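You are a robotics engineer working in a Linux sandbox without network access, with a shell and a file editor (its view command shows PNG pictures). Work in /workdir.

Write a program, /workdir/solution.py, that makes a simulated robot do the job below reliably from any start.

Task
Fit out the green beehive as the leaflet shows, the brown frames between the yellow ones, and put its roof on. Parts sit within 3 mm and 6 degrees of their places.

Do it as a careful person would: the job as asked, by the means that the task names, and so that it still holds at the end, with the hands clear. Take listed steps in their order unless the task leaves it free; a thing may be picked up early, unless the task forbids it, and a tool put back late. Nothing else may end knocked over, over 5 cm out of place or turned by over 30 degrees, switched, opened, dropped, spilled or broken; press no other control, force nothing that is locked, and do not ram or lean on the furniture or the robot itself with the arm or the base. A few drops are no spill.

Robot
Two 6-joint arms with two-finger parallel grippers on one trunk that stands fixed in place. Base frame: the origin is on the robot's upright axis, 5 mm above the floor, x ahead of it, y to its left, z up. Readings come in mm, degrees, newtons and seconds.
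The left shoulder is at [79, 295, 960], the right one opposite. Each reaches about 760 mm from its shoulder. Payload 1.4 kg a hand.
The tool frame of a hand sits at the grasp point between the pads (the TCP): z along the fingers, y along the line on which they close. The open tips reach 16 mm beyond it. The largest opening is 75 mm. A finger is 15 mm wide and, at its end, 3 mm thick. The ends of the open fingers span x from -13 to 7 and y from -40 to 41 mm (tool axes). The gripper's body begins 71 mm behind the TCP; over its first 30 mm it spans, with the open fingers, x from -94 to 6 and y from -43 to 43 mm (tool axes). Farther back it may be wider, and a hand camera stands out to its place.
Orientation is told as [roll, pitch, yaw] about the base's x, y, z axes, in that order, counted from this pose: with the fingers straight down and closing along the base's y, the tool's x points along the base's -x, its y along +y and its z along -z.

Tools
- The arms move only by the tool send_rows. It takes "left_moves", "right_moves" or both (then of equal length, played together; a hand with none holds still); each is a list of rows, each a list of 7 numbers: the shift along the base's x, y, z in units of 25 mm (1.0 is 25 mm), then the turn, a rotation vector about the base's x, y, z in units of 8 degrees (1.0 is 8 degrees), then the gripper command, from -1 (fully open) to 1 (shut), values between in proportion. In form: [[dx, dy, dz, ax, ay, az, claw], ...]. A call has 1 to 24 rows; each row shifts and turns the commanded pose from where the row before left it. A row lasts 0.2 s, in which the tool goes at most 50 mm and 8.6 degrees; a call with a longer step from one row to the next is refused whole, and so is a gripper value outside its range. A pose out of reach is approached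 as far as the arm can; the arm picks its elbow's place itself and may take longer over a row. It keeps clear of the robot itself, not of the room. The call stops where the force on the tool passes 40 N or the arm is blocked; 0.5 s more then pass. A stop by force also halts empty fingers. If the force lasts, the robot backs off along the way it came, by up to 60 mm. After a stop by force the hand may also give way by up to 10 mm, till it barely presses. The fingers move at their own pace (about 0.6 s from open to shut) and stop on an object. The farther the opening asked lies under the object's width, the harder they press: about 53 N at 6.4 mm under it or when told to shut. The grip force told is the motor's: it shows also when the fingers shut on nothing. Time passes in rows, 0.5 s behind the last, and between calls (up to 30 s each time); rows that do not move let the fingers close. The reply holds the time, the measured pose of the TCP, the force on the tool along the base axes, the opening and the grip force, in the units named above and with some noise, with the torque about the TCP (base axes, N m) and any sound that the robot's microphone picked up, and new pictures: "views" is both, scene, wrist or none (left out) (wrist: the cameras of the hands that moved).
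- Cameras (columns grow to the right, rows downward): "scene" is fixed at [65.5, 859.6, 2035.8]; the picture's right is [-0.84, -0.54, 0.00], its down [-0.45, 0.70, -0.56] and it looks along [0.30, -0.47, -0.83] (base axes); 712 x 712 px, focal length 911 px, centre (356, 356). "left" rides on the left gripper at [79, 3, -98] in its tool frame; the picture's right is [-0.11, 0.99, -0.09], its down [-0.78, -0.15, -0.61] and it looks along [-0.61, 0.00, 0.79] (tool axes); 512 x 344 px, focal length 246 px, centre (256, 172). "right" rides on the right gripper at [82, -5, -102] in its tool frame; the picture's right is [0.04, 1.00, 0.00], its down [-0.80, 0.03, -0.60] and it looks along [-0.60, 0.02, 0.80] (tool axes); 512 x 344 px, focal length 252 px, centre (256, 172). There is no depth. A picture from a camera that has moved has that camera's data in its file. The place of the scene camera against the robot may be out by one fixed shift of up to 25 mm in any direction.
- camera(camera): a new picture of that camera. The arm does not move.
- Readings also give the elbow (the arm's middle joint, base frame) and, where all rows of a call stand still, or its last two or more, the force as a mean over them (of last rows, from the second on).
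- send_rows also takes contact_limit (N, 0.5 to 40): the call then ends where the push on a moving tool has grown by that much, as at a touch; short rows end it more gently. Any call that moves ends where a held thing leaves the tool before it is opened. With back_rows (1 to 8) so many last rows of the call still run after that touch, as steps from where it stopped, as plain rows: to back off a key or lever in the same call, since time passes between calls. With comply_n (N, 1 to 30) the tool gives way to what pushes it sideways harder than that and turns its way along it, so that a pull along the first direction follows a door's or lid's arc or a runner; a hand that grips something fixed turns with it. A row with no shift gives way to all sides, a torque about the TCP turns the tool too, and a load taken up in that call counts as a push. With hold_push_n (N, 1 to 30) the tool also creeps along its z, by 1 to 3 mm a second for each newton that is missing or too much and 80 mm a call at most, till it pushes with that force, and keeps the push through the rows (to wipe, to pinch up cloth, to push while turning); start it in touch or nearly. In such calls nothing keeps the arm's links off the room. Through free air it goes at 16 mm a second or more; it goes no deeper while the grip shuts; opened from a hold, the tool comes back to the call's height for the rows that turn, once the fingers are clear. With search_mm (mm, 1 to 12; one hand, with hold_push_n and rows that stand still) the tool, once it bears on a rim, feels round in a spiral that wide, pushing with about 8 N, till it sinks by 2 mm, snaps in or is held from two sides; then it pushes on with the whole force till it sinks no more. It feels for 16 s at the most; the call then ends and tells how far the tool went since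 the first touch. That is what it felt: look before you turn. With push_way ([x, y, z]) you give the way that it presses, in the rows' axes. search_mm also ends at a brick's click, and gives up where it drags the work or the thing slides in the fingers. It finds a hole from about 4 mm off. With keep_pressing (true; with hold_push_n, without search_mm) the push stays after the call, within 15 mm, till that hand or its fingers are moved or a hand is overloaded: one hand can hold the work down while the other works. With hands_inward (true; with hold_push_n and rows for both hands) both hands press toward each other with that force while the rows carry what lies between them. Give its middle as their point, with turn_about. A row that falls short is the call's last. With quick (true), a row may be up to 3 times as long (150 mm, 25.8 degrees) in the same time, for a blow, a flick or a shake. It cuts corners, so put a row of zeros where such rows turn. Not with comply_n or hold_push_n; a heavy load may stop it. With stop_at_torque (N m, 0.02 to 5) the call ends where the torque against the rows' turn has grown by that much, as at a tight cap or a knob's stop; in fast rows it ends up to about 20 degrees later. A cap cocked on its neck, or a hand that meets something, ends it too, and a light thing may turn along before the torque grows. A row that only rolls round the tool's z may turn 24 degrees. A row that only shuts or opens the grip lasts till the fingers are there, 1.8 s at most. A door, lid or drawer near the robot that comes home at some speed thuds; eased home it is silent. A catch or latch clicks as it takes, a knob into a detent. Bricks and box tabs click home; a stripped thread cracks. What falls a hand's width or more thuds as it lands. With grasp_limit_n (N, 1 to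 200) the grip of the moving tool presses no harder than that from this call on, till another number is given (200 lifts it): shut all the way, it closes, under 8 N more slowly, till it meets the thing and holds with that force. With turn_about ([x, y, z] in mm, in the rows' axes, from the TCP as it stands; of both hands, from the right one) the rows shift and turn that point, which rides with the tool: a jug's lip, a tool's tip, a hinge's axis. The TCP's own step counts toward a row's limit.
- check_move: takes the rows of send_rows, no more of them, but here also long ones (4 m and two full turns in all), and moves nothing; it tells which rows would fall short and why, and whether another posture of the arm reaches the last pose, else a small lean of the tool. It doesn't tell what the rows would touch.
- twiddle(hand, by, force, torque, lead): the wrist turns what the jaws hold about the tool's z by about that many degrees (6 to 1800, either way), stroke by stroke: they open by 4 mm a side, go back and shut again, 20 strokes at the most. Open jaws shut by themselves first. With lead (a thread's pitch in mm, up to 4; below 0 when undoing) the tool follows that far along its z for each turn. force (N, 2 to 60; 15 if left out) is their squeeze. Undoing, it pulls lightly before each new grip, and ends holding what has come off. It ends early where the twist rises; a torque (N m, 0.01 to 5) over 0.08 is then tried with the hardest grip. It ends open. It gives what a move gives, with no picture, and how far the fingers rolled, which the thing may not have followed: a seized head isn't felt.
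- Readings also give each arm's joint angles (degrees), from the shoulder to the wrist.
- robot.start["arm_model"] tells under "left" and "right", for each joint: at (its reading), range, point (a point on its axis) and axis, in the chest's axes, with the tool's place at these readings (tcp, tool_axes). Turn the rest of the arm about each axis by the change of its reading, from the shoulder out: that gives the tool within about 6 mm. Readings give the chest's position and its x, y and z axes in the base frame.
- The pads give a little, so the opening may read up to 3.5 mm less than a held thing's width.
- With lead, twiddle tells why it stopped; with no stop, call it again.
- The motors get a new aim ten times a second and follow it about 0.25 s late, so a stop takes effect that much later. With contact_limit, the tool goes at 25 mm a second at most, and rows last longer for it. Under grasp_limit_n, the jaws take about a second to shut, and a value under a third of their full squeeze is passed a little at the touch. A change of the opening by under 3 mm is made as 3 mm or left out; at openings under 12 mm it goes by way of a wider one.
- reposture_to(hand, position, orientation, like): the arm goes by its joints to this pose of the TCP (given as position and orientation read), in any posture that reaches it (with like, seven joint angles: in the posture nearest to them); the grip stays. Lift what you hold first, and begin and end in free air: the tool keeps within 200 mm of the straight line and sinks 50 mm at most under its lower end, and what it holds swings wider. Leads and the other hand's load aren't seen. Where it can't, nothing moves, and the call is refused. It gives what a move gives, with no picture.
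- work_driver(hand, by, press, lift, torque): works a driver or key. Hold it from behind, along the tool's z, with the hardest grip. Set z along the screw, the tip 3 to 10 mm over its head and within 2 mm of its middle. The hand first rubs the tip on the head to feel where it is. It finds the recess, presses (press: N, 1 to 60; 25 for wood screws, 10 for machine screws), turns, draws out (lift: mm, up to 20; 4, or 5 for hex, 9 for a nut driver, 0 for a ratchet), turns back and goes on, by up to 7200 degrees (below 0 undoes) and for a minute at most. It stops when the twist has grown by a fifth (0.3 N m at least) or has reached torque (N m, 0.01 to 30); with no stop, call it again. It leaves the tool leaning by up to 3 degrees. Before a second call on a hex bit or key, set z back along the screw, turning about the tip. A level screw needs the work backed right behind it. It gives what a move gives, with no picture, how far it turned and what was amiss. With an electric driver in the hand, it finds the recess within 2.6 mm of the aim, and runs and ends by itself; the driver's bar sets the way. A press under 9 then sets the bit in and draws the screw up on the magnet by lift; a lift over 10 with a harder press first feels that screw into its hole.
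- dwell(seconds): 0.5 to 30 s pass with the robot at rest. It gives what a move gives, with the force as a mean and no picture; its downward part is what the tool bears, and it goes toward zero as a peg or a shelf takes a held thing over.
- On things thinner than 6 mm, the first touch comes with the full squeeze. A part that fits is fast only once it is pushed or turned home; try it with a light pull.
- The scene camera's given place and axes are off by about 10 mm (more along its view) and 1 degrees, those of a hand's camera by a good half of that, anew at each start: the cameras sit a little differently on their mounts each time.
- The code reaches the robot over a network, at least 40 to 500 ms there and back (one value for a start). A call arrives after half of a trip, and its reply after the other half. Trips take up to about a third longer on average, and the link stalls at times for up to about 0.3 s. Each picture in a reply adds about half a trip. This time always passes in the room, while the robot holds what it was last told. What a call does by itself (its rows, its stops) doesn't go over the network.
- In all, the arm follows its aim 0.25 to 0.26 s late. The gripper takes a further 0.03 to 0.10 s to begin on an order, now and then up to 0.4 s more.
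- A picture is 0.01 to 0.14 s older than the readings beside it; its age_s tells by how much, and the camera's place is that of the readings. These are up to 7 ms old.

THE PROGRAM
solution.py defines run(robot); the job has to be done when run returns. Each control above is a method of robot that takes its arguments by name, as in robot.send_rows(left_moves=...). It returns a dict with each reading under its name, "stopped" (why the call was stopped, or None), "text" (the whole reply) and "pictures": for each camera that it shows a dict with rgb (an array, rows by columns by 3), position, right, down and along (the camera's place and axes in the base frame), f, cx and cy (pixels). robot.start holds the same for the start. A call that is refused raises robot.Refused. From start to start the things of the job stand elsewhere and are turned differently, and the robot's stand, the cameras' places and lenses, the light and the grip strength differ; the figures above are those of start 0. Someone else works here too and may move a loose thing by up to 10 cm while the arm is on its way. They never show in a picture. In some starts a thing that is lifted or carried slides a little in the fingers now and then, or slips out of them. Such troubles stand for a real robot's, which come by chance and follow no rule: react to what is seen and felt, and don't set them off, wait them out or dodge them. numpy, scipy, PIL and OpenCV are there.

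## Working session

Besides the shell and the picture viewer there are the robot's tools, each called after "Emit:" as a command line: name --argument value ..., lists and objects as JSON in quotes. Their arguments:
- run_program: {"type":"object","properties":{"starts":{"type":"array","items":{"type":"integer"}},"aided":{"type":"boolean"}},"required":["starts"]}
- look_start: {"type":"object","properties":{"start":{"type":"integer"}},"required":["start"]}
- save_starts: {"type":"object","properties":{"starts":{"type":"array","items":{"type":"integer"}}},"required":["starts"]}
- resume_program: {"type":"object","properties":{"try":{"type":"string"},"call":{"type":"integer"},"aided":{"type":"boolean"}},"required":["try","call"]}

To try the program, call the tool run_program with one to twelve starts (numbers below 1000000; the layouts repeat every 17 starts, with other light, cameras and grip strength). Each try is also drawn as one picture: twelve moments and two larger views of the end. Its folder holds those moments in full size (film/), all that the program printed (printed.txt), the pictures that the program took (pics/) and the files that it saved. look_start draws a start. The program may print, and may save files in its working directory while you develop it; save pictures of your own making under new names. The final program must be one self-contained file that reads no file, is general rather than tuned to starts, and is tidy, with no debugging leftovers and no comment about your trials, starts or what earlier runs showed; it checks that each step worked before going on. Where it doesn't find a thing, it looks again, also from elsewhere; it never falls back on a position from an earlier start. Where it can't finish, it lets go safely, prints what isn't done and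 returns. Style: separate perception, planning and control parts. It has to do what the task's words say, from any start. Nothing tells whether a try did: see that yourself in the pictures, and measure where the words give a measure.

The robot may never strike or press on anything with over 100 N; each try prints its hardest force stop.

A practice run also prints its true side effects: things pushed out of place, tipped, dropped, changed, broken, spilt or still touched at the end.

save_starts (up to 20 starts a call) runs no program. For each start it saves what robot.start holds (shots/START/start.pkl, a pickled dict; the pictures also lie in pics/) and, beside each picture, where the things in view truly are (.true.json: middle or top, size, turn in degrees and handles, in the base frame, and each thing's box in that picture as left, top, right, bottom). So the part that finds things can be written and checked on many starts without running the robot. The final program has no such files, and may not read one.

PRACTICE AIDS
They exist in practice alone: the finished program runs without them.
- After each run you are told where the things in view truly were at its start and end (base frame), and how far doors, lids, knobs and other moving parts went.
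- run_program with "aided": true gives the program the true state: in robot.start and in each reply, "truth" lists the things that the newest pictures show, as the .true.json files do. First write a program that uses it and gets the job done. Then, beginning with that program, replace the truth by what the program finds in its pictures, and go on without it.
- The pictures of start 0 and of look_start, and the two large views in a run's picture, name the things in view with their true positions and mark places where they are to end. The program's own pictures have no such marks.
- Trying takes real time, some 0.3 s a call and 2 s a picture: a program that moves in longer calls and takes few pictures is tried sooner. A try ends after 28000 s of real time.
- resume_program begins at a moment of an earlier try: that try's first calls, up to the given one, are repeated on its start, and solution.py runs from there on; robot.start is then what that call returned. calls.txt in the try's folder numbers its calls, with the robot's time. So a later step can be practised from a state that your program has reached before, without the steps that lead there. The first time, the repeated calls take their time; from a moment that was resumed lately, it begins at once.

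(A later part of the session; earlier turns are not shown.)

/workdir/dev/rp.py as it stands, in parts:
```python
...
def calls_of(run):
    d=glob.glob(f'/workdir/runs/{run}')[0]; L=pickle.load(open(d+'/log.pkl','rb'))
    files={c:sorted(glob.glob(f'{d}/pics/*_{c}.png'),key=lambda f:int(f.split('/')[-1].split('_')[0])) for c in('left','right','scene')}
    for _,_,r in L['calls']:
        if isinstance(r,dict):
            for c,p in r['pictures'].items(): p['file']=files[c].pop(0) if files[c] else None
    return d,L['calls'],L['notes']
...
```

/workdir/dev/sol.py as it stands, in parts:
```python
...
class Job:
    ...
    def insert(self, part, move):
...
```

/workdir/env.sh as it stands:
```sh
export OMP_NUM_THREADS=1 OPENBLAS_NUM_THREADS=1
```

```bash
cd /workdir && . ./env.sh && grep -h Setback runs/011_start*/printed.txt | sort | uniq -c; grep -A14 "MOVE ('excluder" runs/011_start9/printed.txt | cut -c1-150 | head -20; grep -B3 -A1 "stopped" runs/011_start*/printed.txt | cut -c1-170 | head -40; python - <<'EOF'
import sys; sys.path.insert(0,'/workdir/dev')
from rp import *
for s in(8,9):
    d,calls,notes=calls_of(f'011_start{s}'); base=set(calls[1][2])
    for i,(n,kw,r) in enumerate(calls):
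        if isinstance(r,dict) and i and (set(r)-base-{'truth'} or r.get('stopped')): print(s,i,n,{k:r[k] for k in set(r)-base-{'truth'}},r.get('stopped'))
EOF
```

```text
      2     raise Setback(f'no free way for the {arm.hand} arm')
      1 <run_path>.Setback: no free way for the left arm
      1 <run_path>.Setback: no free way for the right arm
      5 Setback: no free way for the left arm.
     45 Setback: no free way for the right arm.
      9 Setback: no way to bring the brood frame to its place.
      5 Setback: no way to bring the cell plug to its place.
      4 Setback: no way to bring the crown board to its place.
      4 Setback: no way to bring the feed bung to its place.
      4 Setback: no way to bring the float to its place.
      6 Setback: no way to bring the honey frame to its place.
      1 Setback: the crown board does not go in.
     10 Setback: the entrance slide is not where it was.
      5 Setback: the excluder does not go in.
      1 Setback: the feed bung is not where it was.
      5 Setback: the feeder does not go in.
      5 Setback: the feeder is not where it was.
      5 Setback: the float is not where it was.
      4 Setback: the honey frame is not where it was.
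      5 Setback: the landing board is not where it was.
      2 Setback: the right arm was stopped: out of reach.
     10 Setback: the vent slide is not where it was.
272 MOVE ('excluder', 'r36 w13 [0.0 0.0 117.8]', 1.1, 'seat') cpu 58
282    before grasp [0.1 -0.8 1.1 0.0 -0.4 0.3] gap 34.9 hive:0.60/33
285    lifted [-0.7 0.0 2.5 0.2 -0.9 -0.2] gap 11.8 hive:0.36/144 exclu:0.71/81
287     lined up [1.5 -5.8 145.4 -0.1 -0.4 0.4] max 145.5 hive:0.70/334 exclu:0.73/83
289     aim 137 then 2 [-2.0 -1.7 138.2 0.1 0.1 0.3] max 138.3 hive:0.72/338 exclu:0.71/82
295     lined up [0.5 1.1 136.7 0.3 -0.1 -0.1] max 137.1 hive:0.72/338 exclu:0.71/82
297     aim 127 then 2 [1.3 -5.0 119.1 -0.9 -0.4 0.2] max 120.2 hive:0.71/374 exclu:0.72/85
297     lined up [1.3 -5.0 119.1 -0.9 -0.4 0.2] max 120.2 hive:0.71/374 exclu:0.72/85
299     aim 112 then 2 [-0.9 -0.2 112.4 0.0 -0.2 -0.1] max 112.5 hive:0.75/384 exclu:0.73/85
303     lined up [-0.4 -0.2 110.4 -0.1 -0.3 -0.0] max 110.5 hive:0.75/384 exclu:0.73/85
305     aim 102 then 2 [1.4 -3.7 106.9 0.0 -0.1 0.0] max 106.9 hive:0.66/384 exclu:0.73/85
308     aim 102 then 3.5 [-0.1 -6.1 106.0 -1.1 0.2 0.1] max 107.3 hive:0.66/384 exclu:0.73/85
311     aim 102 then 5 [-1.1 -2.9 105.9 -0.8 0.1 0.1] max 106.9 hive:0.67/391 exclu:0.72/85
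314     aim 102 then None [-1.0 -3.0 106.2 -0.4 0.1 0.2] max 106.7 hive:0.63/387 exclu:0.75/85
322     lined up [0.0 0.3 111.3 -0.3 -0.1 -0.3] max 111.7 hive:0.75/380 exclu:0.72/86
--
361 MOVE ('excluder', 'r38 w13 [0.1 -2.2 119.8]', 0.6, 'seat') cpu 62
363     lined up [-1.4 0.4 152.1 -0.2 0.2 0.2] max 152.4 hive:0.79/259 exclu:0.76/80
365     aim 137 then 2 [-0.7 0.5 136.5 -0.3 -0.1 0.1] max 136.9 hive:0.80/342 exclu:0.74/79
371     lined up [-0.9 1.4 139.9 -0.6 -0.1 -0.1] max 140.6 hive:0.80/342 exclu:0.74/79
runs/011_start8/printed.txt-647    lifted [12.1 -0.1 10.1 1.3 3.0 0.4] gap 11.5 hive:0.16/52 vent :0.10/30 feede:0.12/251 float:0.77/53
runs/011_start8/printed.txt-658     lined up [21.5 18.2 -9.7 28.5 0.8 -2.8] max 11.2 hive:0.25/13 feede:0.08/248 float:0.73/58
runs/011_start8/printed.txt-660     aim 0 then 2 [21.5 18.2 -9.7 28.5 0.8 -2.8] max 11.3 feede:0.11/284 float:0.76/58
runs/011_start8/printed.txt:Setback: the right arm was stopped: out of reach.
runs/011_start8/printed.txt-663 MOVE None cpu 112
--
runs/011_start9/printed.txt-731 MOVE ('brood frame', 'r44 w19 [0.0 0.0 106.3]', 2.7, 'seat') cpu 76
runs/011_start9/printed.txt-751    before grasp [3.7 -1.5 7.7 -0.0 -4.3 -0.2] gap 34.7 hive:0.33/13 exclu:0.03/34
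runs/011_start9/printed.txt-754    lifted [3.0 0.1 10.1 0.3 -5.0 -0.2] gap 17.9 hive:0.19/52 exclu:0.04/44 brood:0.80/42
runs/011_start9/printed.txt:Setback: the right arm was stopped: out of reach.
runs/011_start9/printed.txt-756 MOVE ('brood frame', 'r39 w19 [0.1 -4.5 115.4]', 13.0, 'l84 w19 [0.0 47.1 106.3]') cpu 82
8 2 camera {'taken': ''} None
8 4 camera {'taken': ''} None
8 6 camera {'taken': ''} None
8 8 camera {'taken': ''} None
8 9 send_rows {'left_mean force': [0.96, -0.96, 0.36], 'right_mean force': [0.22, -0.02, 0.11]} None
8 11 camera {'taken': ''} None
8 13 camera {'taken': ''} None
8 15 camera {'taken': ''} None
8 17 camera {'taken': ''} None
8 19 camera {'taken': ''} None
8 22 send_rows {"right joints allow a turn about the tool's z of": [110.0, -130.0]} None
8 23 camera {'taken': ''} None
8 24 send_rows {"right joints allow a turn about the tool's z of": [130.0, -110.0]} None
8 25 camera {'taken': ''} None
8 26 send_rows {"right joints allow a turn about the tool's z of": [120.0, -120.0]} None
8 27 camera {'taken': ''} None
8 28 send_rows {"right joints allow a turn about the tool's z of": [120.0, -120.0]} None
8 29 camera {'taken': ''} None
8 30 send_rows {'left_mean force': [1.37, 0.76, 0.5], "right joints allow a turn about the tool's z of": [120.0, -120.0], 'right_mean force': [0.73, 0.63, 0.67]} None
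8 31 send_rows {"right joints allow a turn about the tool's z of": [130.0, -110.0]} None
8 32 camera {'taken': ''} None
8 33 send_rows {"right joints allow a turn about the tool's z of": [40.0, -30.0]} None
8 34 camera {'taken': ''} None
8 35 send_rows {"right joints allow a turn about the tool's z of": [110.0, -130.0]} None
8 36 camera {'taken': ''} None
8 37 send_rows {"right joints allow a turn about the tool's z of": [30.0, -40.0]} None
8 38 camera {'taken': ''} None
8 39 send_rows {"right joints allow a turn about the tool's z of": [50.0, -50.0]} None
8 40 camera {'taken': ''} None
8 41 send_rows {"right joints allow a turn about the tool's z of": [150.0, -90.0]} None
8 42 send_rows {"right joints allow a turn about the tool's z of": [120.0, -120.0]} None
8 43 camera {'taken': ''} None
8 44 send_rows {'left_mean force': [0.1, 0.09, -0.13], 'right_mean force': [1.04, -0.8, 0.42]} None
8 47 camera {'taken': ''} None
8 50 camera {'taken': ''} None
8 53 camera {'taken': ''} None
8 54 send_rows {'left_mean force': [-0.19, 0.04, 0.86], 'right_mean force': [1.43, -0.52, 0.29]} None
8 56 camera {'taken': ''} None
8 58 camera {'taken': ''} None
8 60 camera {'taken': ''} None
8 63 camera {'taken': ''} None
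8 71 camera {'taken': ''} None
8 73 send_rows {'left_mean force': [-0.16, -0.11, -0.12], 'right_mean force': [1.13, -0.72, 0.63]} None
8 75 camera {'taken': ''} None
8 76 send_rows {'left_mean force': [-0.57, 0.68, -0.09], 'right_mean force': [1.03, -0.54, 0.56]} None
8 78 camera {'taken': ''} None
8 79 send_rows {'left_mean force': [-0.52, 0.26, -0.24], 'right_mean force': [0.98, -0.48, 0.45]} None
8 81 camera {'taken': ''} None
8 82 send_rows {'left_mean force': [-0.54, 0.31, -0.09], 'right_mean force': [1.06, -0.53, 0.57]} None
8 84 camera {'taken': ''} None
8 85 send_rows {'left_mean force': [0.05, -0.29, -0.25], 'right_mean force': [0.95, -0.75, 0.28]} None
8 87 camera {'taken': ''} None
8 88 send_rows {'left_mean force': [0.84, -0.77, -0.09], 'right_mean force': [1.17, -0.59, 0.26]} None
8 91 camera {'taken': ''} None
8 93 camera {'taken': ''} None
8 95 camera {'taken': ''} None
8 96 send_rows {'left_mean force': [0.31, -0.16, 0.18], 'right_mean force': [1.08, -0.82, 0.65]} None
8 98 camera {'taken': ''} None
8 100 camera {'taken': ''} None
8 102 camera {'taken': ''} None
8 105 camera {'taken': ''} None
8 111 camera {'taken': ''} None
8 113 send_rows {'left_mean force': [0.02, -0.06, -0.22], 'right_mean force': [1.12, -0.65, 0.3]} None
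8 115 camera {'taken': ''} None
8 116 send_rows {'left_mean force': [0.24, -0.02, 0.1], 'right_mean force': [0.93, -0.66, 0.28]} None
8 118 camera {'taken': ''} None
8 119 send_rows {'left_mean force': [-0.43, 0.67, -0.32], 'right_mean force': [0.85, -0.73, 0.34]} None
8 121 camera {'taken': ''} None
8 122 send_rows {'left_mean force': [-0.04, 0.02, -0.32], 'right_mean force': [1.0, -0.78, 0.5]} None
8 124 camera {'taken': ''} None
8 125 send_rows {'left_mean force': [0.46, -0.25, -0.15], 'right_mean force': [0.92, -0.64, 0.5]} None
8 127 camera {'taken': ''} None
8 128 send_rows {'left_mean force': [0.0, 0.23, -0.13], 'right_mean force': [1.2, -0.42, 0.09]} None
8 130 camera {'taken': ''} None
8 133 camera {'taken': ''} None
8 136 camera {'taken': ''} None
8 137 send_rows {'left_mean force': [-0.02, 0.13, 0.29], 'right_mean force': [0.64, -0.8, 0.49]} None
8 139 camera {'taken': ''} None
8 141 camera {'taken': ''} None
8 143 camera {'taken': ''} None
8 151 camera {'taken': ''} None
8 158 camera {'taken': ''} None
8 160 camera {'taken': ''} None
8 162 camera {'taken': ''} None
8 170 camera {'taken': ''} None
8 174 camera {'taken': ''} None
8 176 send_rows {'left_mean force': [0.46, -0.7, -0.17], 'right_mean force': [1.04, -0.6, 0.47]} None
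8 178 camera {'taken': ''} None
8 179 send_rows {'left_mean force': [0.49, -0.56, 0.05], 'right_mean force': [1.14, -0.76, 0.35]} None
8 181 camera {'taken': ''} None
8 182 send_rows {'left_mean force': [0.57, -0.51, -0.24], 'right_mean force': [0.87, -0.54, 0.4]} None
8 184 camera {'taken': ''} None
8 185 send_rows {'left_mean force': [-0.35, 0.87, -0.32], 'right_mean force': [1.28, -0.54, 0.43]} None
8 187 camera {'taken': ''} None
8 188 send_rows {'left_mean force': [0.1, 0.13, -0.41], 'right_mean force': [1.04, -0.61, 0.42]} None
8 190 camera {'taken': ''} None
8 192 camera {'taken': ''} None
8 195 camera {'taken': ''} None
8 196 send_rows {'left_mean force': [-2.79, 0.66, -0.1], 'right_mean force': [0.97, -0.68, 0.42]} None
8 198 camera {'taken': ''} None
8 201 camera {'taken': ''} None
8 204 send_rows {'left_mean force': [-0.58, 0.74, -0.03], 'right_mean force': [1.13, -0.79, 0.61]} None
8 206 camera {'taken': ''} None
8 209 send_rows {'left_mean force': [1.17, 0.82, 0.11], "right joints allow a turn about the tool's z of": [120.0, -120.0], 'right_mean force': [-0.18, 0.05, -0.19]} None
8 210 send_rows {"right joints allow a turn about the tool's z of": [110.0, -130.0]} None
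8 211 send_rows {"right joints allow a turn about the tool's z of": [100.0, -140.0]} None
8 212 camera {'taken': ''} None
8 213 send_rows {"right joints allow a turn about the tool's z of": [100.0, -140.0]} None
8 214 send_rows {"right joints allow a turn about the tool's z of": [100.0, -140.0]} None
8 215 camera {'taken': ''} None
8 216 send_rows {"right joints allow a turn about the tool's z of": [100.0, -140.0]} None
8 217 send_rows {"right joints allow a turn about the tool's z of": [100.0, -140.0]} None
8 218 camera {'taken': ''} None
8 219 send_rows {'left_mean force': [1.23, 0.69, 0.43], "right joints allow a turn about the tool's z of": [100.0, -140.0], 'right_mean force': [-0.28, -0.29, 0.11]} None
8 220 send_rows {"right joints allow a turn about the tool's z of": [100.0, -140.0]} None
8 221 camera {'taken': ''} None
8 222 send_rows {"right joints allow a turn about the tool's z of": [80.0, -150.0]} None
8 223 send_rows {"right joints allow a turn about the tool's z of": [80.0, -160.0]} None
8 224 camera {'taken': ''} None
8 225 send_rows {"right joints allow a turn about the tool's z of": [80.0, -160.0]} None
8 226 camera {'taken': ''} None
8 227 send_rows {"right joints allow a turn about the tool's z of": [80.0, -160.0]} None
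8 228 send_rows {"right joints allow a turn about the tool's z of": [80.0, -160.0]} None
8 229 send_rows {"right joints allow a turn about the tool's z of": [80.0, -160.0]} None
8 230 camera {'taken': ''} None
8 231 send_rows {"right joints allow a turn about the tool's z of": [80.0, -160.0]} None
8 232 send_rows {"right joints allow a turn about the tool's z of": [80.0, -160.0]} None
8 233 camera {'taken': ''} None
8 234 send_rows {"right joints allow a turn about the tool's z of": [70.0, -160.0]} None
8 235 send_rows {"right joints allow a turn about the tool's z of": [80.0, -160.0]} None
8 236 camera {'taken': ''} None
8 237 send_rows {"right joints allow a turn about the tool's z of": [80.0, -160.0]} None
8 238 send_rows {"right joints allow a turn about the tool's z of": [80.0, -160.0]} None
8 239 camera {'taken': ''} None
8 240 send_rows {"right joints allow a turn about the tool's z of": [80.0, -160.0]} None
8 241 camera {'taken': ''} None
8 242 send_rows {"right joints allow a turn about the tool's z of": [80.0, -160.0]} None
8 243 send_rows {"right joints allow a turn about the tool's z of": [80.0, -160.0]} None
8 244 camera {'taken': ''} None
8 245 send_rows {"right joints allow a turn about the tool's z of": [80.0, -160.0]} None
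8 246 send_rows {"right joints allow a turn about the tool's z of": [80.0, -160.0]} None
8 247 camera {'taken': ''} None
8 248 send_rows {"right joints allow a turn about the tool's z of": [70.0, -160.0]} None
8 249 send_rows {"right joints allow a turn about the tool's z of": [80.0, -160.0]} None
8 250 camera {'taken': ''} None
8 251 send_rows {"right joints allow a turn about the tool's z of": [80.0, -160.0]} None
8 252 send_rows {"right joints allow a turn about the tool's z of": [80.0, -160.0]} None
8 253 camera {'taken': ''} None
8 254 send_rows {"right joints allow a turn about the tool's z of": [80.0, -160.0]} None
8 255 camera {'taken': ''} None
8 256 send_rows {"right joints allow a turn about the tool's z of": [80.0, -160.0]} None
8 257 send_rows {"right joints allow a turn about the tool's z of": [80.0, -160.0]} None
8 258 send_rows {"right joints allow a turn about the tool's z of": [80.0, -160.0]} None
8 259 send_rows {"right joints allow a turn about the tool's z of": [80.0, -160.0]} None
8 260 send_rows {"right joints allow a turn about the tool's z of": [80.0, -160.0]} None
8 261 send_rows {"right joints allow a turn about the tool's z of": [80.0, -160.0]} None
8 262 send_rows {"right joints allow a turn about the tool's z of": [80.0, -160.0]} None
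8 263 camera {'taken': ''} None
8 264 send_rows {"right joints allow a turn about the tool's z of": [80.0, -160.0]} None
8 265 send_rows {"right joints allow a turn about the tool's z of": [80.0, -160.0]} None
8 266 camera {'taken': ''} None
8 267 send_rows {"right joints allow a turn about the tool's z of": [70.0, -160.0]} None
8 268 send_rows {"right joints allow a turn about the tool's z of": [80.0, -160.0]} None
8 269 camera {'taken': ''} None
8 270 send_rows {"right joints allow a turn about the tool's z of": [70.0, -160.0]} None
8 271 send_rows {"right joints allow a turn about the tool's z of": [80.0, -160.0]} None
8 272 camera {'taken': ''} None
8 273 send_rows {"right joints allow a turn about the tool's z of": [80.0, -160.0]} None
8 274 camera {'taken': ''} None
8 275 send_rows {"right joints allow a turn about the tool's z of": [80.0, -160.0]} None
8 276 send_rows {"right joints allow a turn about the tool's z of": [80.0, -160.0]} None
8 277 send_rows {"right joints allow a turn about the tool's z of": [80.0, -160.0]} None
8 278 send_rows {"right joints allow a turn about the tool's z of": [80.0, -160.0]} None
8 279 send_rows {"right joints allow a turn about the tool's z of": [80.0, -160.0]} None
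8 280 send_rows {"right joints allow a turn about the tool's z of": [80.0, -160.0]} None
8 281 send_rows {"right joints allow a turn about the tool's z of": [80.0, -160.0]} None
< truncated lines 230-1251 >
...0]} None
9 717 send_rows {"right joints allow a turn about the tool's z of": [90.0, -140.0]} None
9 718 send_rows {"right joints allow a turn about the tool's z of": [90.0, -140.0]} None
9 719 send_rows {"right joints allow a turn about the tool's z of": [90.0, -140.0]} None
9 720 send_rows {"right joints allow a turn about the tool's z of": [90.0, -140.0]} None
9 721 send_rows {"right joints allow a turn about the tool's z of": [90.0, -140.0]} None
9 722 camera {'taken': ''} None
9 723 send_rows {"right joints allow a turn about the tool's z of": [90.0, -150.0]} None
9 724 send_rows {"right joints allow a turn about the tool's z of": [90.0, -140.0]} None
9 725 camera {'taken': ''} None
9 726 send_rows {"right joints allow a turn about the tool's z of": [90.0, -150.0]} None
9 727 send_rows {"right joints allow a turn about the tool's z of": [90.0, -140.0]} None
9 728 camera {'taken': ''} None
9 729 send_rows {"right joints allow a turn about the tool's z of": [90.0, -140.0]} None
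9 730 send_rows {"right joints allow a turn about the tool's z of": [90.0, -140.0]} None
9 731 camera {'taken': ''} None
9 732 send_rows {'left_mean force': [0.94, 0.51, 0.06], "right joints allow a turn about the tool's z of": [90.0, -140.0], 'right_mean force': [-2.04, -0.69, -1.47]} None
9 733 send_rows {"right joints allow a turn about the tool's z of": [140.0, -90.0]} None
9 734 send_rows {"right joints allow a turn about the tool's z of": [120.0, -110.0]} None
9 735 camera {'taken': ''} None
9 736 send_rows {"right joints allow a turn about the tool's z of": [120.0, -110.0]} None
9 737 send_rows {"right joints allow a turn about the tool's z of": [120.0, -110.0]} None
9 738 send_rows {"right joints allow a turn about the tool's z of": [130.0, -110.0]} None
9 739 send_rows {"right joints allow a turn about the tool's z of": [120.0, -110.0]} None
9 740 send_rows {"right joints allow a turn about the tool's z of": [130.0, -110.0]} None
9 741 send_rows {"right joints allow a turn about the tool's z of": [120.0, -110.0]} None
9 742 send_rows {"right joints allow a turn about the tool's z of": [120.0, -110.0]} None
9 743 camera {'taken': ''} None
9 744 send_rows {"right joints allow a turn about the tool's z of": [120.0, -110.0]} None
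9 745 send_rows {"right joints allow a turn about the tool's z of": [120.0, -110.0]} None
9 746 send_rows {"right joints allow a turn about the tool's z of": [120.0, -110.0]} None
9 747 send_rows {"right joints allow a turn about the tool's z of": [120.0, -110.0]} None
9 748 send_rows {"right joints allow a turn about the tool's z of": [120.0, -110.0]} None
9 749 send_rows {"right joints allow a turn about the tool's z of": [120.0, -110.0]} None
9 750 send_rows {"right joints allow a turn about the tool's z of": [120.0, -110.0]} None
9 751 camera {'taken': ''} None
9 752 send_rows {'left_mean force': [1.25, 0.79, 0.33], "right joints allow a turn about the tool's z of": [120.0, -110.0], 'right_mean force': [-0.76, -0.79, 0.31]} None
9 753 send_rows {"right joints allow a turn about the tool's z of": [120.0, -110.0]} None
9 754 camera {'taken': ''} None
9 755 send_rows {"right joints allow a turn about the tool's z of": [90.0, 0.0], 'right hand out of reach, approached as far as the arm can': "row 15 (row 15: the arm can't take that pose from this posture; short by 22.0 mm and 1.0 degrees)"} None
9 757 send_rows {"right joints allow a turn about the tool's z of": [130.0, -110.0]} None
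9 758 send_rows {"right joints allow a turn about the tool's z of": [180.0, -60.0]} None
9 759 camera {'taken': ''} None
9 760 send_rows {'heard': 'thud', 'left_mean force': [-0.49, -0.9, -0.75], 'right_mean force': [1.73, 0.94, 0.0]} None
9 763 camera {'taken': ''} None
9 765 camera {'taken': ''} None
9 767 camera {'taken': ''} None
9 768 send_rows {'left_mean force': [-0.08, 0.7, 0.67], 'right_mean force': [2.62, 0.42, 0.18]} None
9 769 send_rows {"right joints allow a turn about the tool's z of": [180.0, -60.0]} None
9 770 send_rows {'left_mean force': [0.87, -0.17, -0.1], "right joints allow a turn about the tool's z of": [180.0, -60.0], 'right_mean force': [-0.13, 0.0, 0.09]} None
9 771 send_rows {"right joints allow a turn about the tool's z of": [190.0, -50.0]} None
9 772 camera {'taken': ''} None
9 775 send_rows {'left_mean force': [-0.48, -0.75, -1.36], "right joints allow a turn about the tool's z of": [190.0, -50.0], 'right_mean force': [1.16, 0.73, 1.14]} None
9 776 send_rows {"right joints allow a turn about the tool's z of": [110.0, -120.0]} None
9 777 send_rows {"right joints allow a turn about the tool's z of": [110.0, -130.0]} None
9 778 camera {'taken': ''} None
9 779 send_rows {"right joints allow a turn about the tool's z of": [110.0, -130.0]} None
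9 780 camera {'taken': ''} None
9 781 send_rows {"right joints allow a turn about the tool's z of": [110.0, -130.0]} None
9 782 camera {'taken': ''} None
9 783 send_rows {'left_mean force': [-0.59, -0.47, -1.76], "right joints allow a turn about the tool's z of": [110.0, -130.0], 'right_mean force': [-0.08, 0.07, -0.13]} None
9 784 send_rows {"right joints allow a turn about the tool's z of": [110.0, -130.0]} None
9 785 camera {'taken': ''} None
9 786 send_rows {"right joints allow a turn about the tool's z of": [90.0, -150.0]} None
9 787 camera {'taken': ''} None
9 788 send_rows {"right joints allow a turn about the tool's z of": [90.0, -150.0]} None
9 789 camera {'taken': ''} None
9 790 send_rows {"right joints allow a turn about the tool's z of": [90.0, -150.0]} None
9 791 send_rows {"right joints allow a turn about the tool's z of": [90.0, -150.0]} None
9 792 send_rows {"right joints allow a turn about the tool's z of": [90.0, -150.0]} None
9 793 send_rows {"right joints allow a turn about the tool's z of": [90.0, -150.0]} None
9 794 send_rows {"right joints allow a turn about the tool's z of": [90.0, -150.0]} None
9 795 camera {'taken': ''} None
9 796 send_rows {"right joints allow a turn about the tool's z of": [90.0, -150.0]} None
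9 797 camera {'taken': ''} None
9 798 send_rows {"right joints allow a turn about the tool's z of": [110.0, -120.0]} None
9 799 send_rows {"right joints allow a turn about the tool's z of": [180.0, -60.0]} None
9 800 camera {'taken': ''} None
9 801 send_rows {"right joints allow a turn about the tool's z of": [120.0, -100.0]} None
9 802 send_rows {"right joints allow a turn about the tool's z of": [90.0, -150.0]} None
9 803 camera {'taken': ''} None
9 804 send_rows {"right joints allow a turn about the tool's z of": [160.0, -80.0]} None
9 805 camera {'taken': ''} None
9 806 send_rows {'heard': 'thud', 'left_mean force': [-0.62, -0.56, -1.45], "right joints allow a turn about the tool's z of": [160.0, -80.0], 'right_mean force': [1.0, 0.63, 0.68]} None
9 807 send_rows {"right joints allow a turn about the tool's z of": [130.0, -100.0]} None
9 808 send_rows {"right joints allow a turn about the tool's z of": [100.0, -140.0]} None
9 809 send_rows {"right joints allow a turn about the tool's z of": [70.0, -170.0]} None
9 810 camera {'taken': ''} None
9 811 send_rows {"right joints allow a turn about the tool's z of": [70.0, -170.0]} None
9 812 send_rows {"right joints allow a turn about the tool's z of": [70.0, -170.0]} None
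9 813 send_rows {"right joints allow a turn about the tool's z of": [70.0, -170.0]} None
9 814 camera {'taken': ''} None
9 815 send_rows {"right joints allow a turn about the tool's z of": [70.0, -170.0]} None
9 816 send_rows {"right joints allow a turn about the tool's z of": [70.0, -170.0]} None
9 817 camera {'taken': ''} None
9 818 send_rows {'left_mean force': [-0.25, -0.84, -1.54], "right joints allow a turn about the tool's z of": [70.0, -170.0], 'right_mean force': [0.54, -0.51, 0.19]} None
9 819 send_rows {"right joints allow a turn about the tool's z of": [70.0, -170.0]} None
9 820 camera {'taken': ''} None
9 821 send_rows {'heard': 'thud', "right joints allow a turn about the tool's z of": [60.0, -180.0]} None
9 822 send_rows {'heard': 'thud, thud', "right joints allow a turn about the tool's z of": [40.0, -20.0]} None
9 823 send_rows {"right joints allow a turn about the tool's z of": [0.0, -40.0]} None
9 824 camera {'taken': ''} None
9 825 send_rows {"right joints allow a turn about the tool's z of": [0.0, -50.0]} None
9 826 camera {'taken': ''} None
9 827 send_rows {"right joints allow a turn about the tool's z of": [0.0, -50.0]} None
9 828 send_rows {"right joints allow a turn about the tool's z of": [0.0, -40.0]} None
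9 829 camera {'taken': ''} None
9 830 send_rows {"right joints allow a turn about the tool's z of": [10.0, -40.0]} None
9 831 send_rows {"right joints allow a turn about the tool's z of": [0.0, -40.0]} None
9 832 send_rows {"right joints allow a turn about the tool's z of": [0.0, -40.0]} None
9 833 send_rows {"right joints allow a turn about the tool's z of": [0.0, -40.0]} None
9 834 send_rows {"right joints allow a turn about the tool's z of": [0.0, -40.0]} None
9 835 send_rows {"right joints allow a turn about the tool's z of": [0.0, -40.0]} None
9 836 send_rows {"right joints allow a turn about the tool's z of": [10.0, -40.0]} None
9 837 camera {'taken': ''} None
9 838 send_rows {"right joints allow a turn about the tool's z of": [10.0, -40.0]} None
9 839 send_rows {"right joints allow a turn about the tool's z of": [0.0, -40.0]} None
9 840 camera {'taken': ''} None
9 841 send_rows {"right joints allow a turn about the tool's z of": [0.0, -60.0]} None
9 842 send_rows {"right joints allow a turn about the tool's z of": [0.0, -40.0]} None
9 843 camera {'taken': ''} None
9 844 send_rows {"right joints allow a turn about the tool's z of": [0.0, -70.0]} None
9 845 send_rows {"right joints allow a turn about the tool's z of": [0.0, -50.0]} None
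9 846 camera {'taken': ''} None
9 847 send_rows {"right joints allow a turn about the tool's z of": [0.0, -40.0]} None
9 848 camera {'taken': ''} None
9 849 send_rows {"right joints allow a turn about the tool's z of": [0.0, -40.0]} None
9 850 send_rows {"right joints allow a turn about the tool's z of": [0.0, -40.0]} None
9 851 send_rows {"right joints allow a turn about the tool's z of": [0.0, -40.0]} None
9 852 send_rows {"right joints allow a turn about the tool's z of": [0.0, -40.0]} None
9 853 send_rows {"right joints allow a turn about the tool's z of": [0.0, -40.0]} None
9 854 send_rows {"right joints allow a turn about the tool's z of": [0.0, -40.0]} None
9 855 send_rows {"right joints allow a turn about the tool's z of": [0.0, -50.0]} None
9 856 camera {'taken': ''} None
9 857 send_rows {"right joints allow a turn about the tool's z of": [0.0, -50.0]} None
9 858 send_rows {"right joints allow a turn about the tool's z of": [0.0, -40.0]} None
9 859 camera {'taken': ''} None
9 860 send_rows {"right joints allow a turn about the tool's z of": [0.0, -40.0]} None
9 861 send_rows {"right joints allow a turn about the tool's z of": [0.0, -50.0]} None
9 862 camera {'taken': ''} None
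9 863 send_rows {"right joints allow a turn about the tool's z of": [0.0, -70.0]} None
9 864 send_rows {"right joints allow a turn about the tool's z of": [0.0, -50.0]} None
9 865 camera {'taken': ''} None
9 866 send_rows {"right joints allow a turn about the tool's z of": [0.0, -40.0]} None
9 867 camera {'taken': ''} None
9 868 send_rows {"right joints allow a turn about the tool's z of": [0.0, -40.0]} None
9 869 send_rows {"right joints allow a turn about the tool's z of": [0.0, -40.0]} None
9 870 send_rows {"right joints allow a turn about the tool's z of": [0.0, -40.0]} None
9 871 send_rows {"right joints allow a turn about the tool's z of": [0.0, -40.0]} None
9 872 send_rows {"right joints allow a turn about the tool's z of": [0.0, -40.0]} None
9 873 send_rows {"right joints allow a turn about the tool's z of": [0.0, -50.0]} None
9 874 send_rows {"right joints allow a turn about the tool's z of": [0.0, -50.0]} None
9 875 camera {'taken': ''} None
9 876 send_rows {"right joints allow a turn about the tool's z of": [0.0, -40.0]} None
9 877 send_rows {"right joints allow a turn about the tool's z of": [0.0, -50.0]} None
9 878 camera {'taken': ''} None
9 879 send_rows {"right joints allow a turn about the tool's z of": [10.0, -40.0]} None
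9 880 send_rows {"right joints allow a turn about the tool's z of": [0.0, -40.0]} None
9 881 camera {'taken': ''} None
9 882 send_rows {"right joints allow a turn about the tool's z of": [0.0, -50.0]} None
9 883 send_rows {"right joints allow a turn about the tool's z of": [0.0, -40.0]} None
9 884 camera {'taken': ''} None
9 885 send_rows {"right joints allow a turn about the tool's z of": [0.0, -40.0]} None
9 886 camera {'taken': ''} None
9 887 send_rows {"right joints allow a turn about the tool's z of": [0.0, -40.0]} None
9 888 send_rows {"right joints allow a turn about the tool's z of": [0.0, -40.0]} None
9 889 send_rows {"right joints allow a turn about the tool's z of": [0.0, -40.0]} None
9 890 send_rows {"right joints allow a turn about the tool's z of": [10.0, -40.0]} None
9 891 send_rows {"right joints allow a turn about the tool's z of": [0.0, -40.0]} None
9 892 send_rows {"right joints allow a turn about the tool's z of": [0.0, -40.0]} None
9 893 send_rows {"right joints allow a turn about the tool's z of": [0.0, -50.0]} None
9 894 camera {'taken': ''} None
9 895 send_rows {"right joints allow a turn about the tool's z of": [0.0, -50.0]} None
9 896 send_rows {"right joints allow a turn about the tool's z of": [0.0, -40.0]} None
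9 897 camera {'taken': ''} None
9 898 send_rows {"right joints allow a turn about the tool's z of": [0.0, -60.0]} None
9 899 send_rows {"right joints allow a turn about the tool's z of": [10.0, -40.0]} None
9 900 camera {'taken': ''} None
9 901 send_rows {"right joints allow a turn about the tool's z of": [0.0, -50.0]} None
9 902 send_rows {"right joints allow a turn about the tool's z of": [0.0, -40.0]} None
9 903 camera {'taken': ''} None
9 904 send_rows {'left_mean force': [-0.39, -0.93, -1.28], "right joints allow a turn about the tool's z of": [10.0, -30.0], 'right_mean force': [-2.27, 0.35, -0.68]} None
9 905 send_rows {"right joints allow a turn about the tool's z of": [40.0, -30.0]} None
9 906 send_rows {"right joints allow a turn about the tool's z of": [90.0, -140.0]} None
9 907 send_rows {"right joints allow a turn about the tool's z of": [180.0, -60.0]} None
9 908 camera {'taken': ''} None
9 909 send_rows {"right joints allow a turn about the tool's z of": [130.0, -110.0]} None
9 910 send_rows {"right joints allow a turn about the tool's z of": [120.0, -120.0]} None
9 911 send_rows {'heard': 'thud, thud', 'left_mean force': [-0.09, -0.3, -0.61], 'right_mean force': [-0.59, 0.98, -0.96]} None
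9 914 camera {'taken': ''} None
9 916 camera {'taken': ''} None
9 918 camera {'taken': ''} None
9 919 send_rows {'left_mean force': [0.3, 0.3, -0.02], 'right_mean force': [-0.91, 0.93, -0.91]} None
9 921 camera {'taken': ''} None
```

```bash
cd /workdir && wc -l src/*.py && cat build.py && ls runs
```

```text
   202 src/a_geometry.py
   211 src/b_shapes.py
   278 src/c_belief.py
   592 src/d_vision.py
   419 src/e_planning.py
   228 src/g_control.py
   180 src/h_job.py
  2110 total
import sys,glob
s=''.join(open(f).read() for f in sorted(glob.glob('/workdir/src/*.py')))
open('/workdir/dev/sol.py','w').write(s)
if len(sys.argv)>1:
    for f in sys.argv[1:]:
        if f!='final': s+='\n\n'+open('/workdir/dev/'+f+'.py').read()
    open('/workdir/solution.py','w').write(s)
002_start4
003_start0
004_start12
004_start3
004_start8
005_start13
005_start2
005_start7
007_start0
008_start3
009_start3
010_start17
010_start18
010_start19
010_start20
010_start21
010_start22
010_start23
010_start24
010_start25
011_start8
011_start9
```

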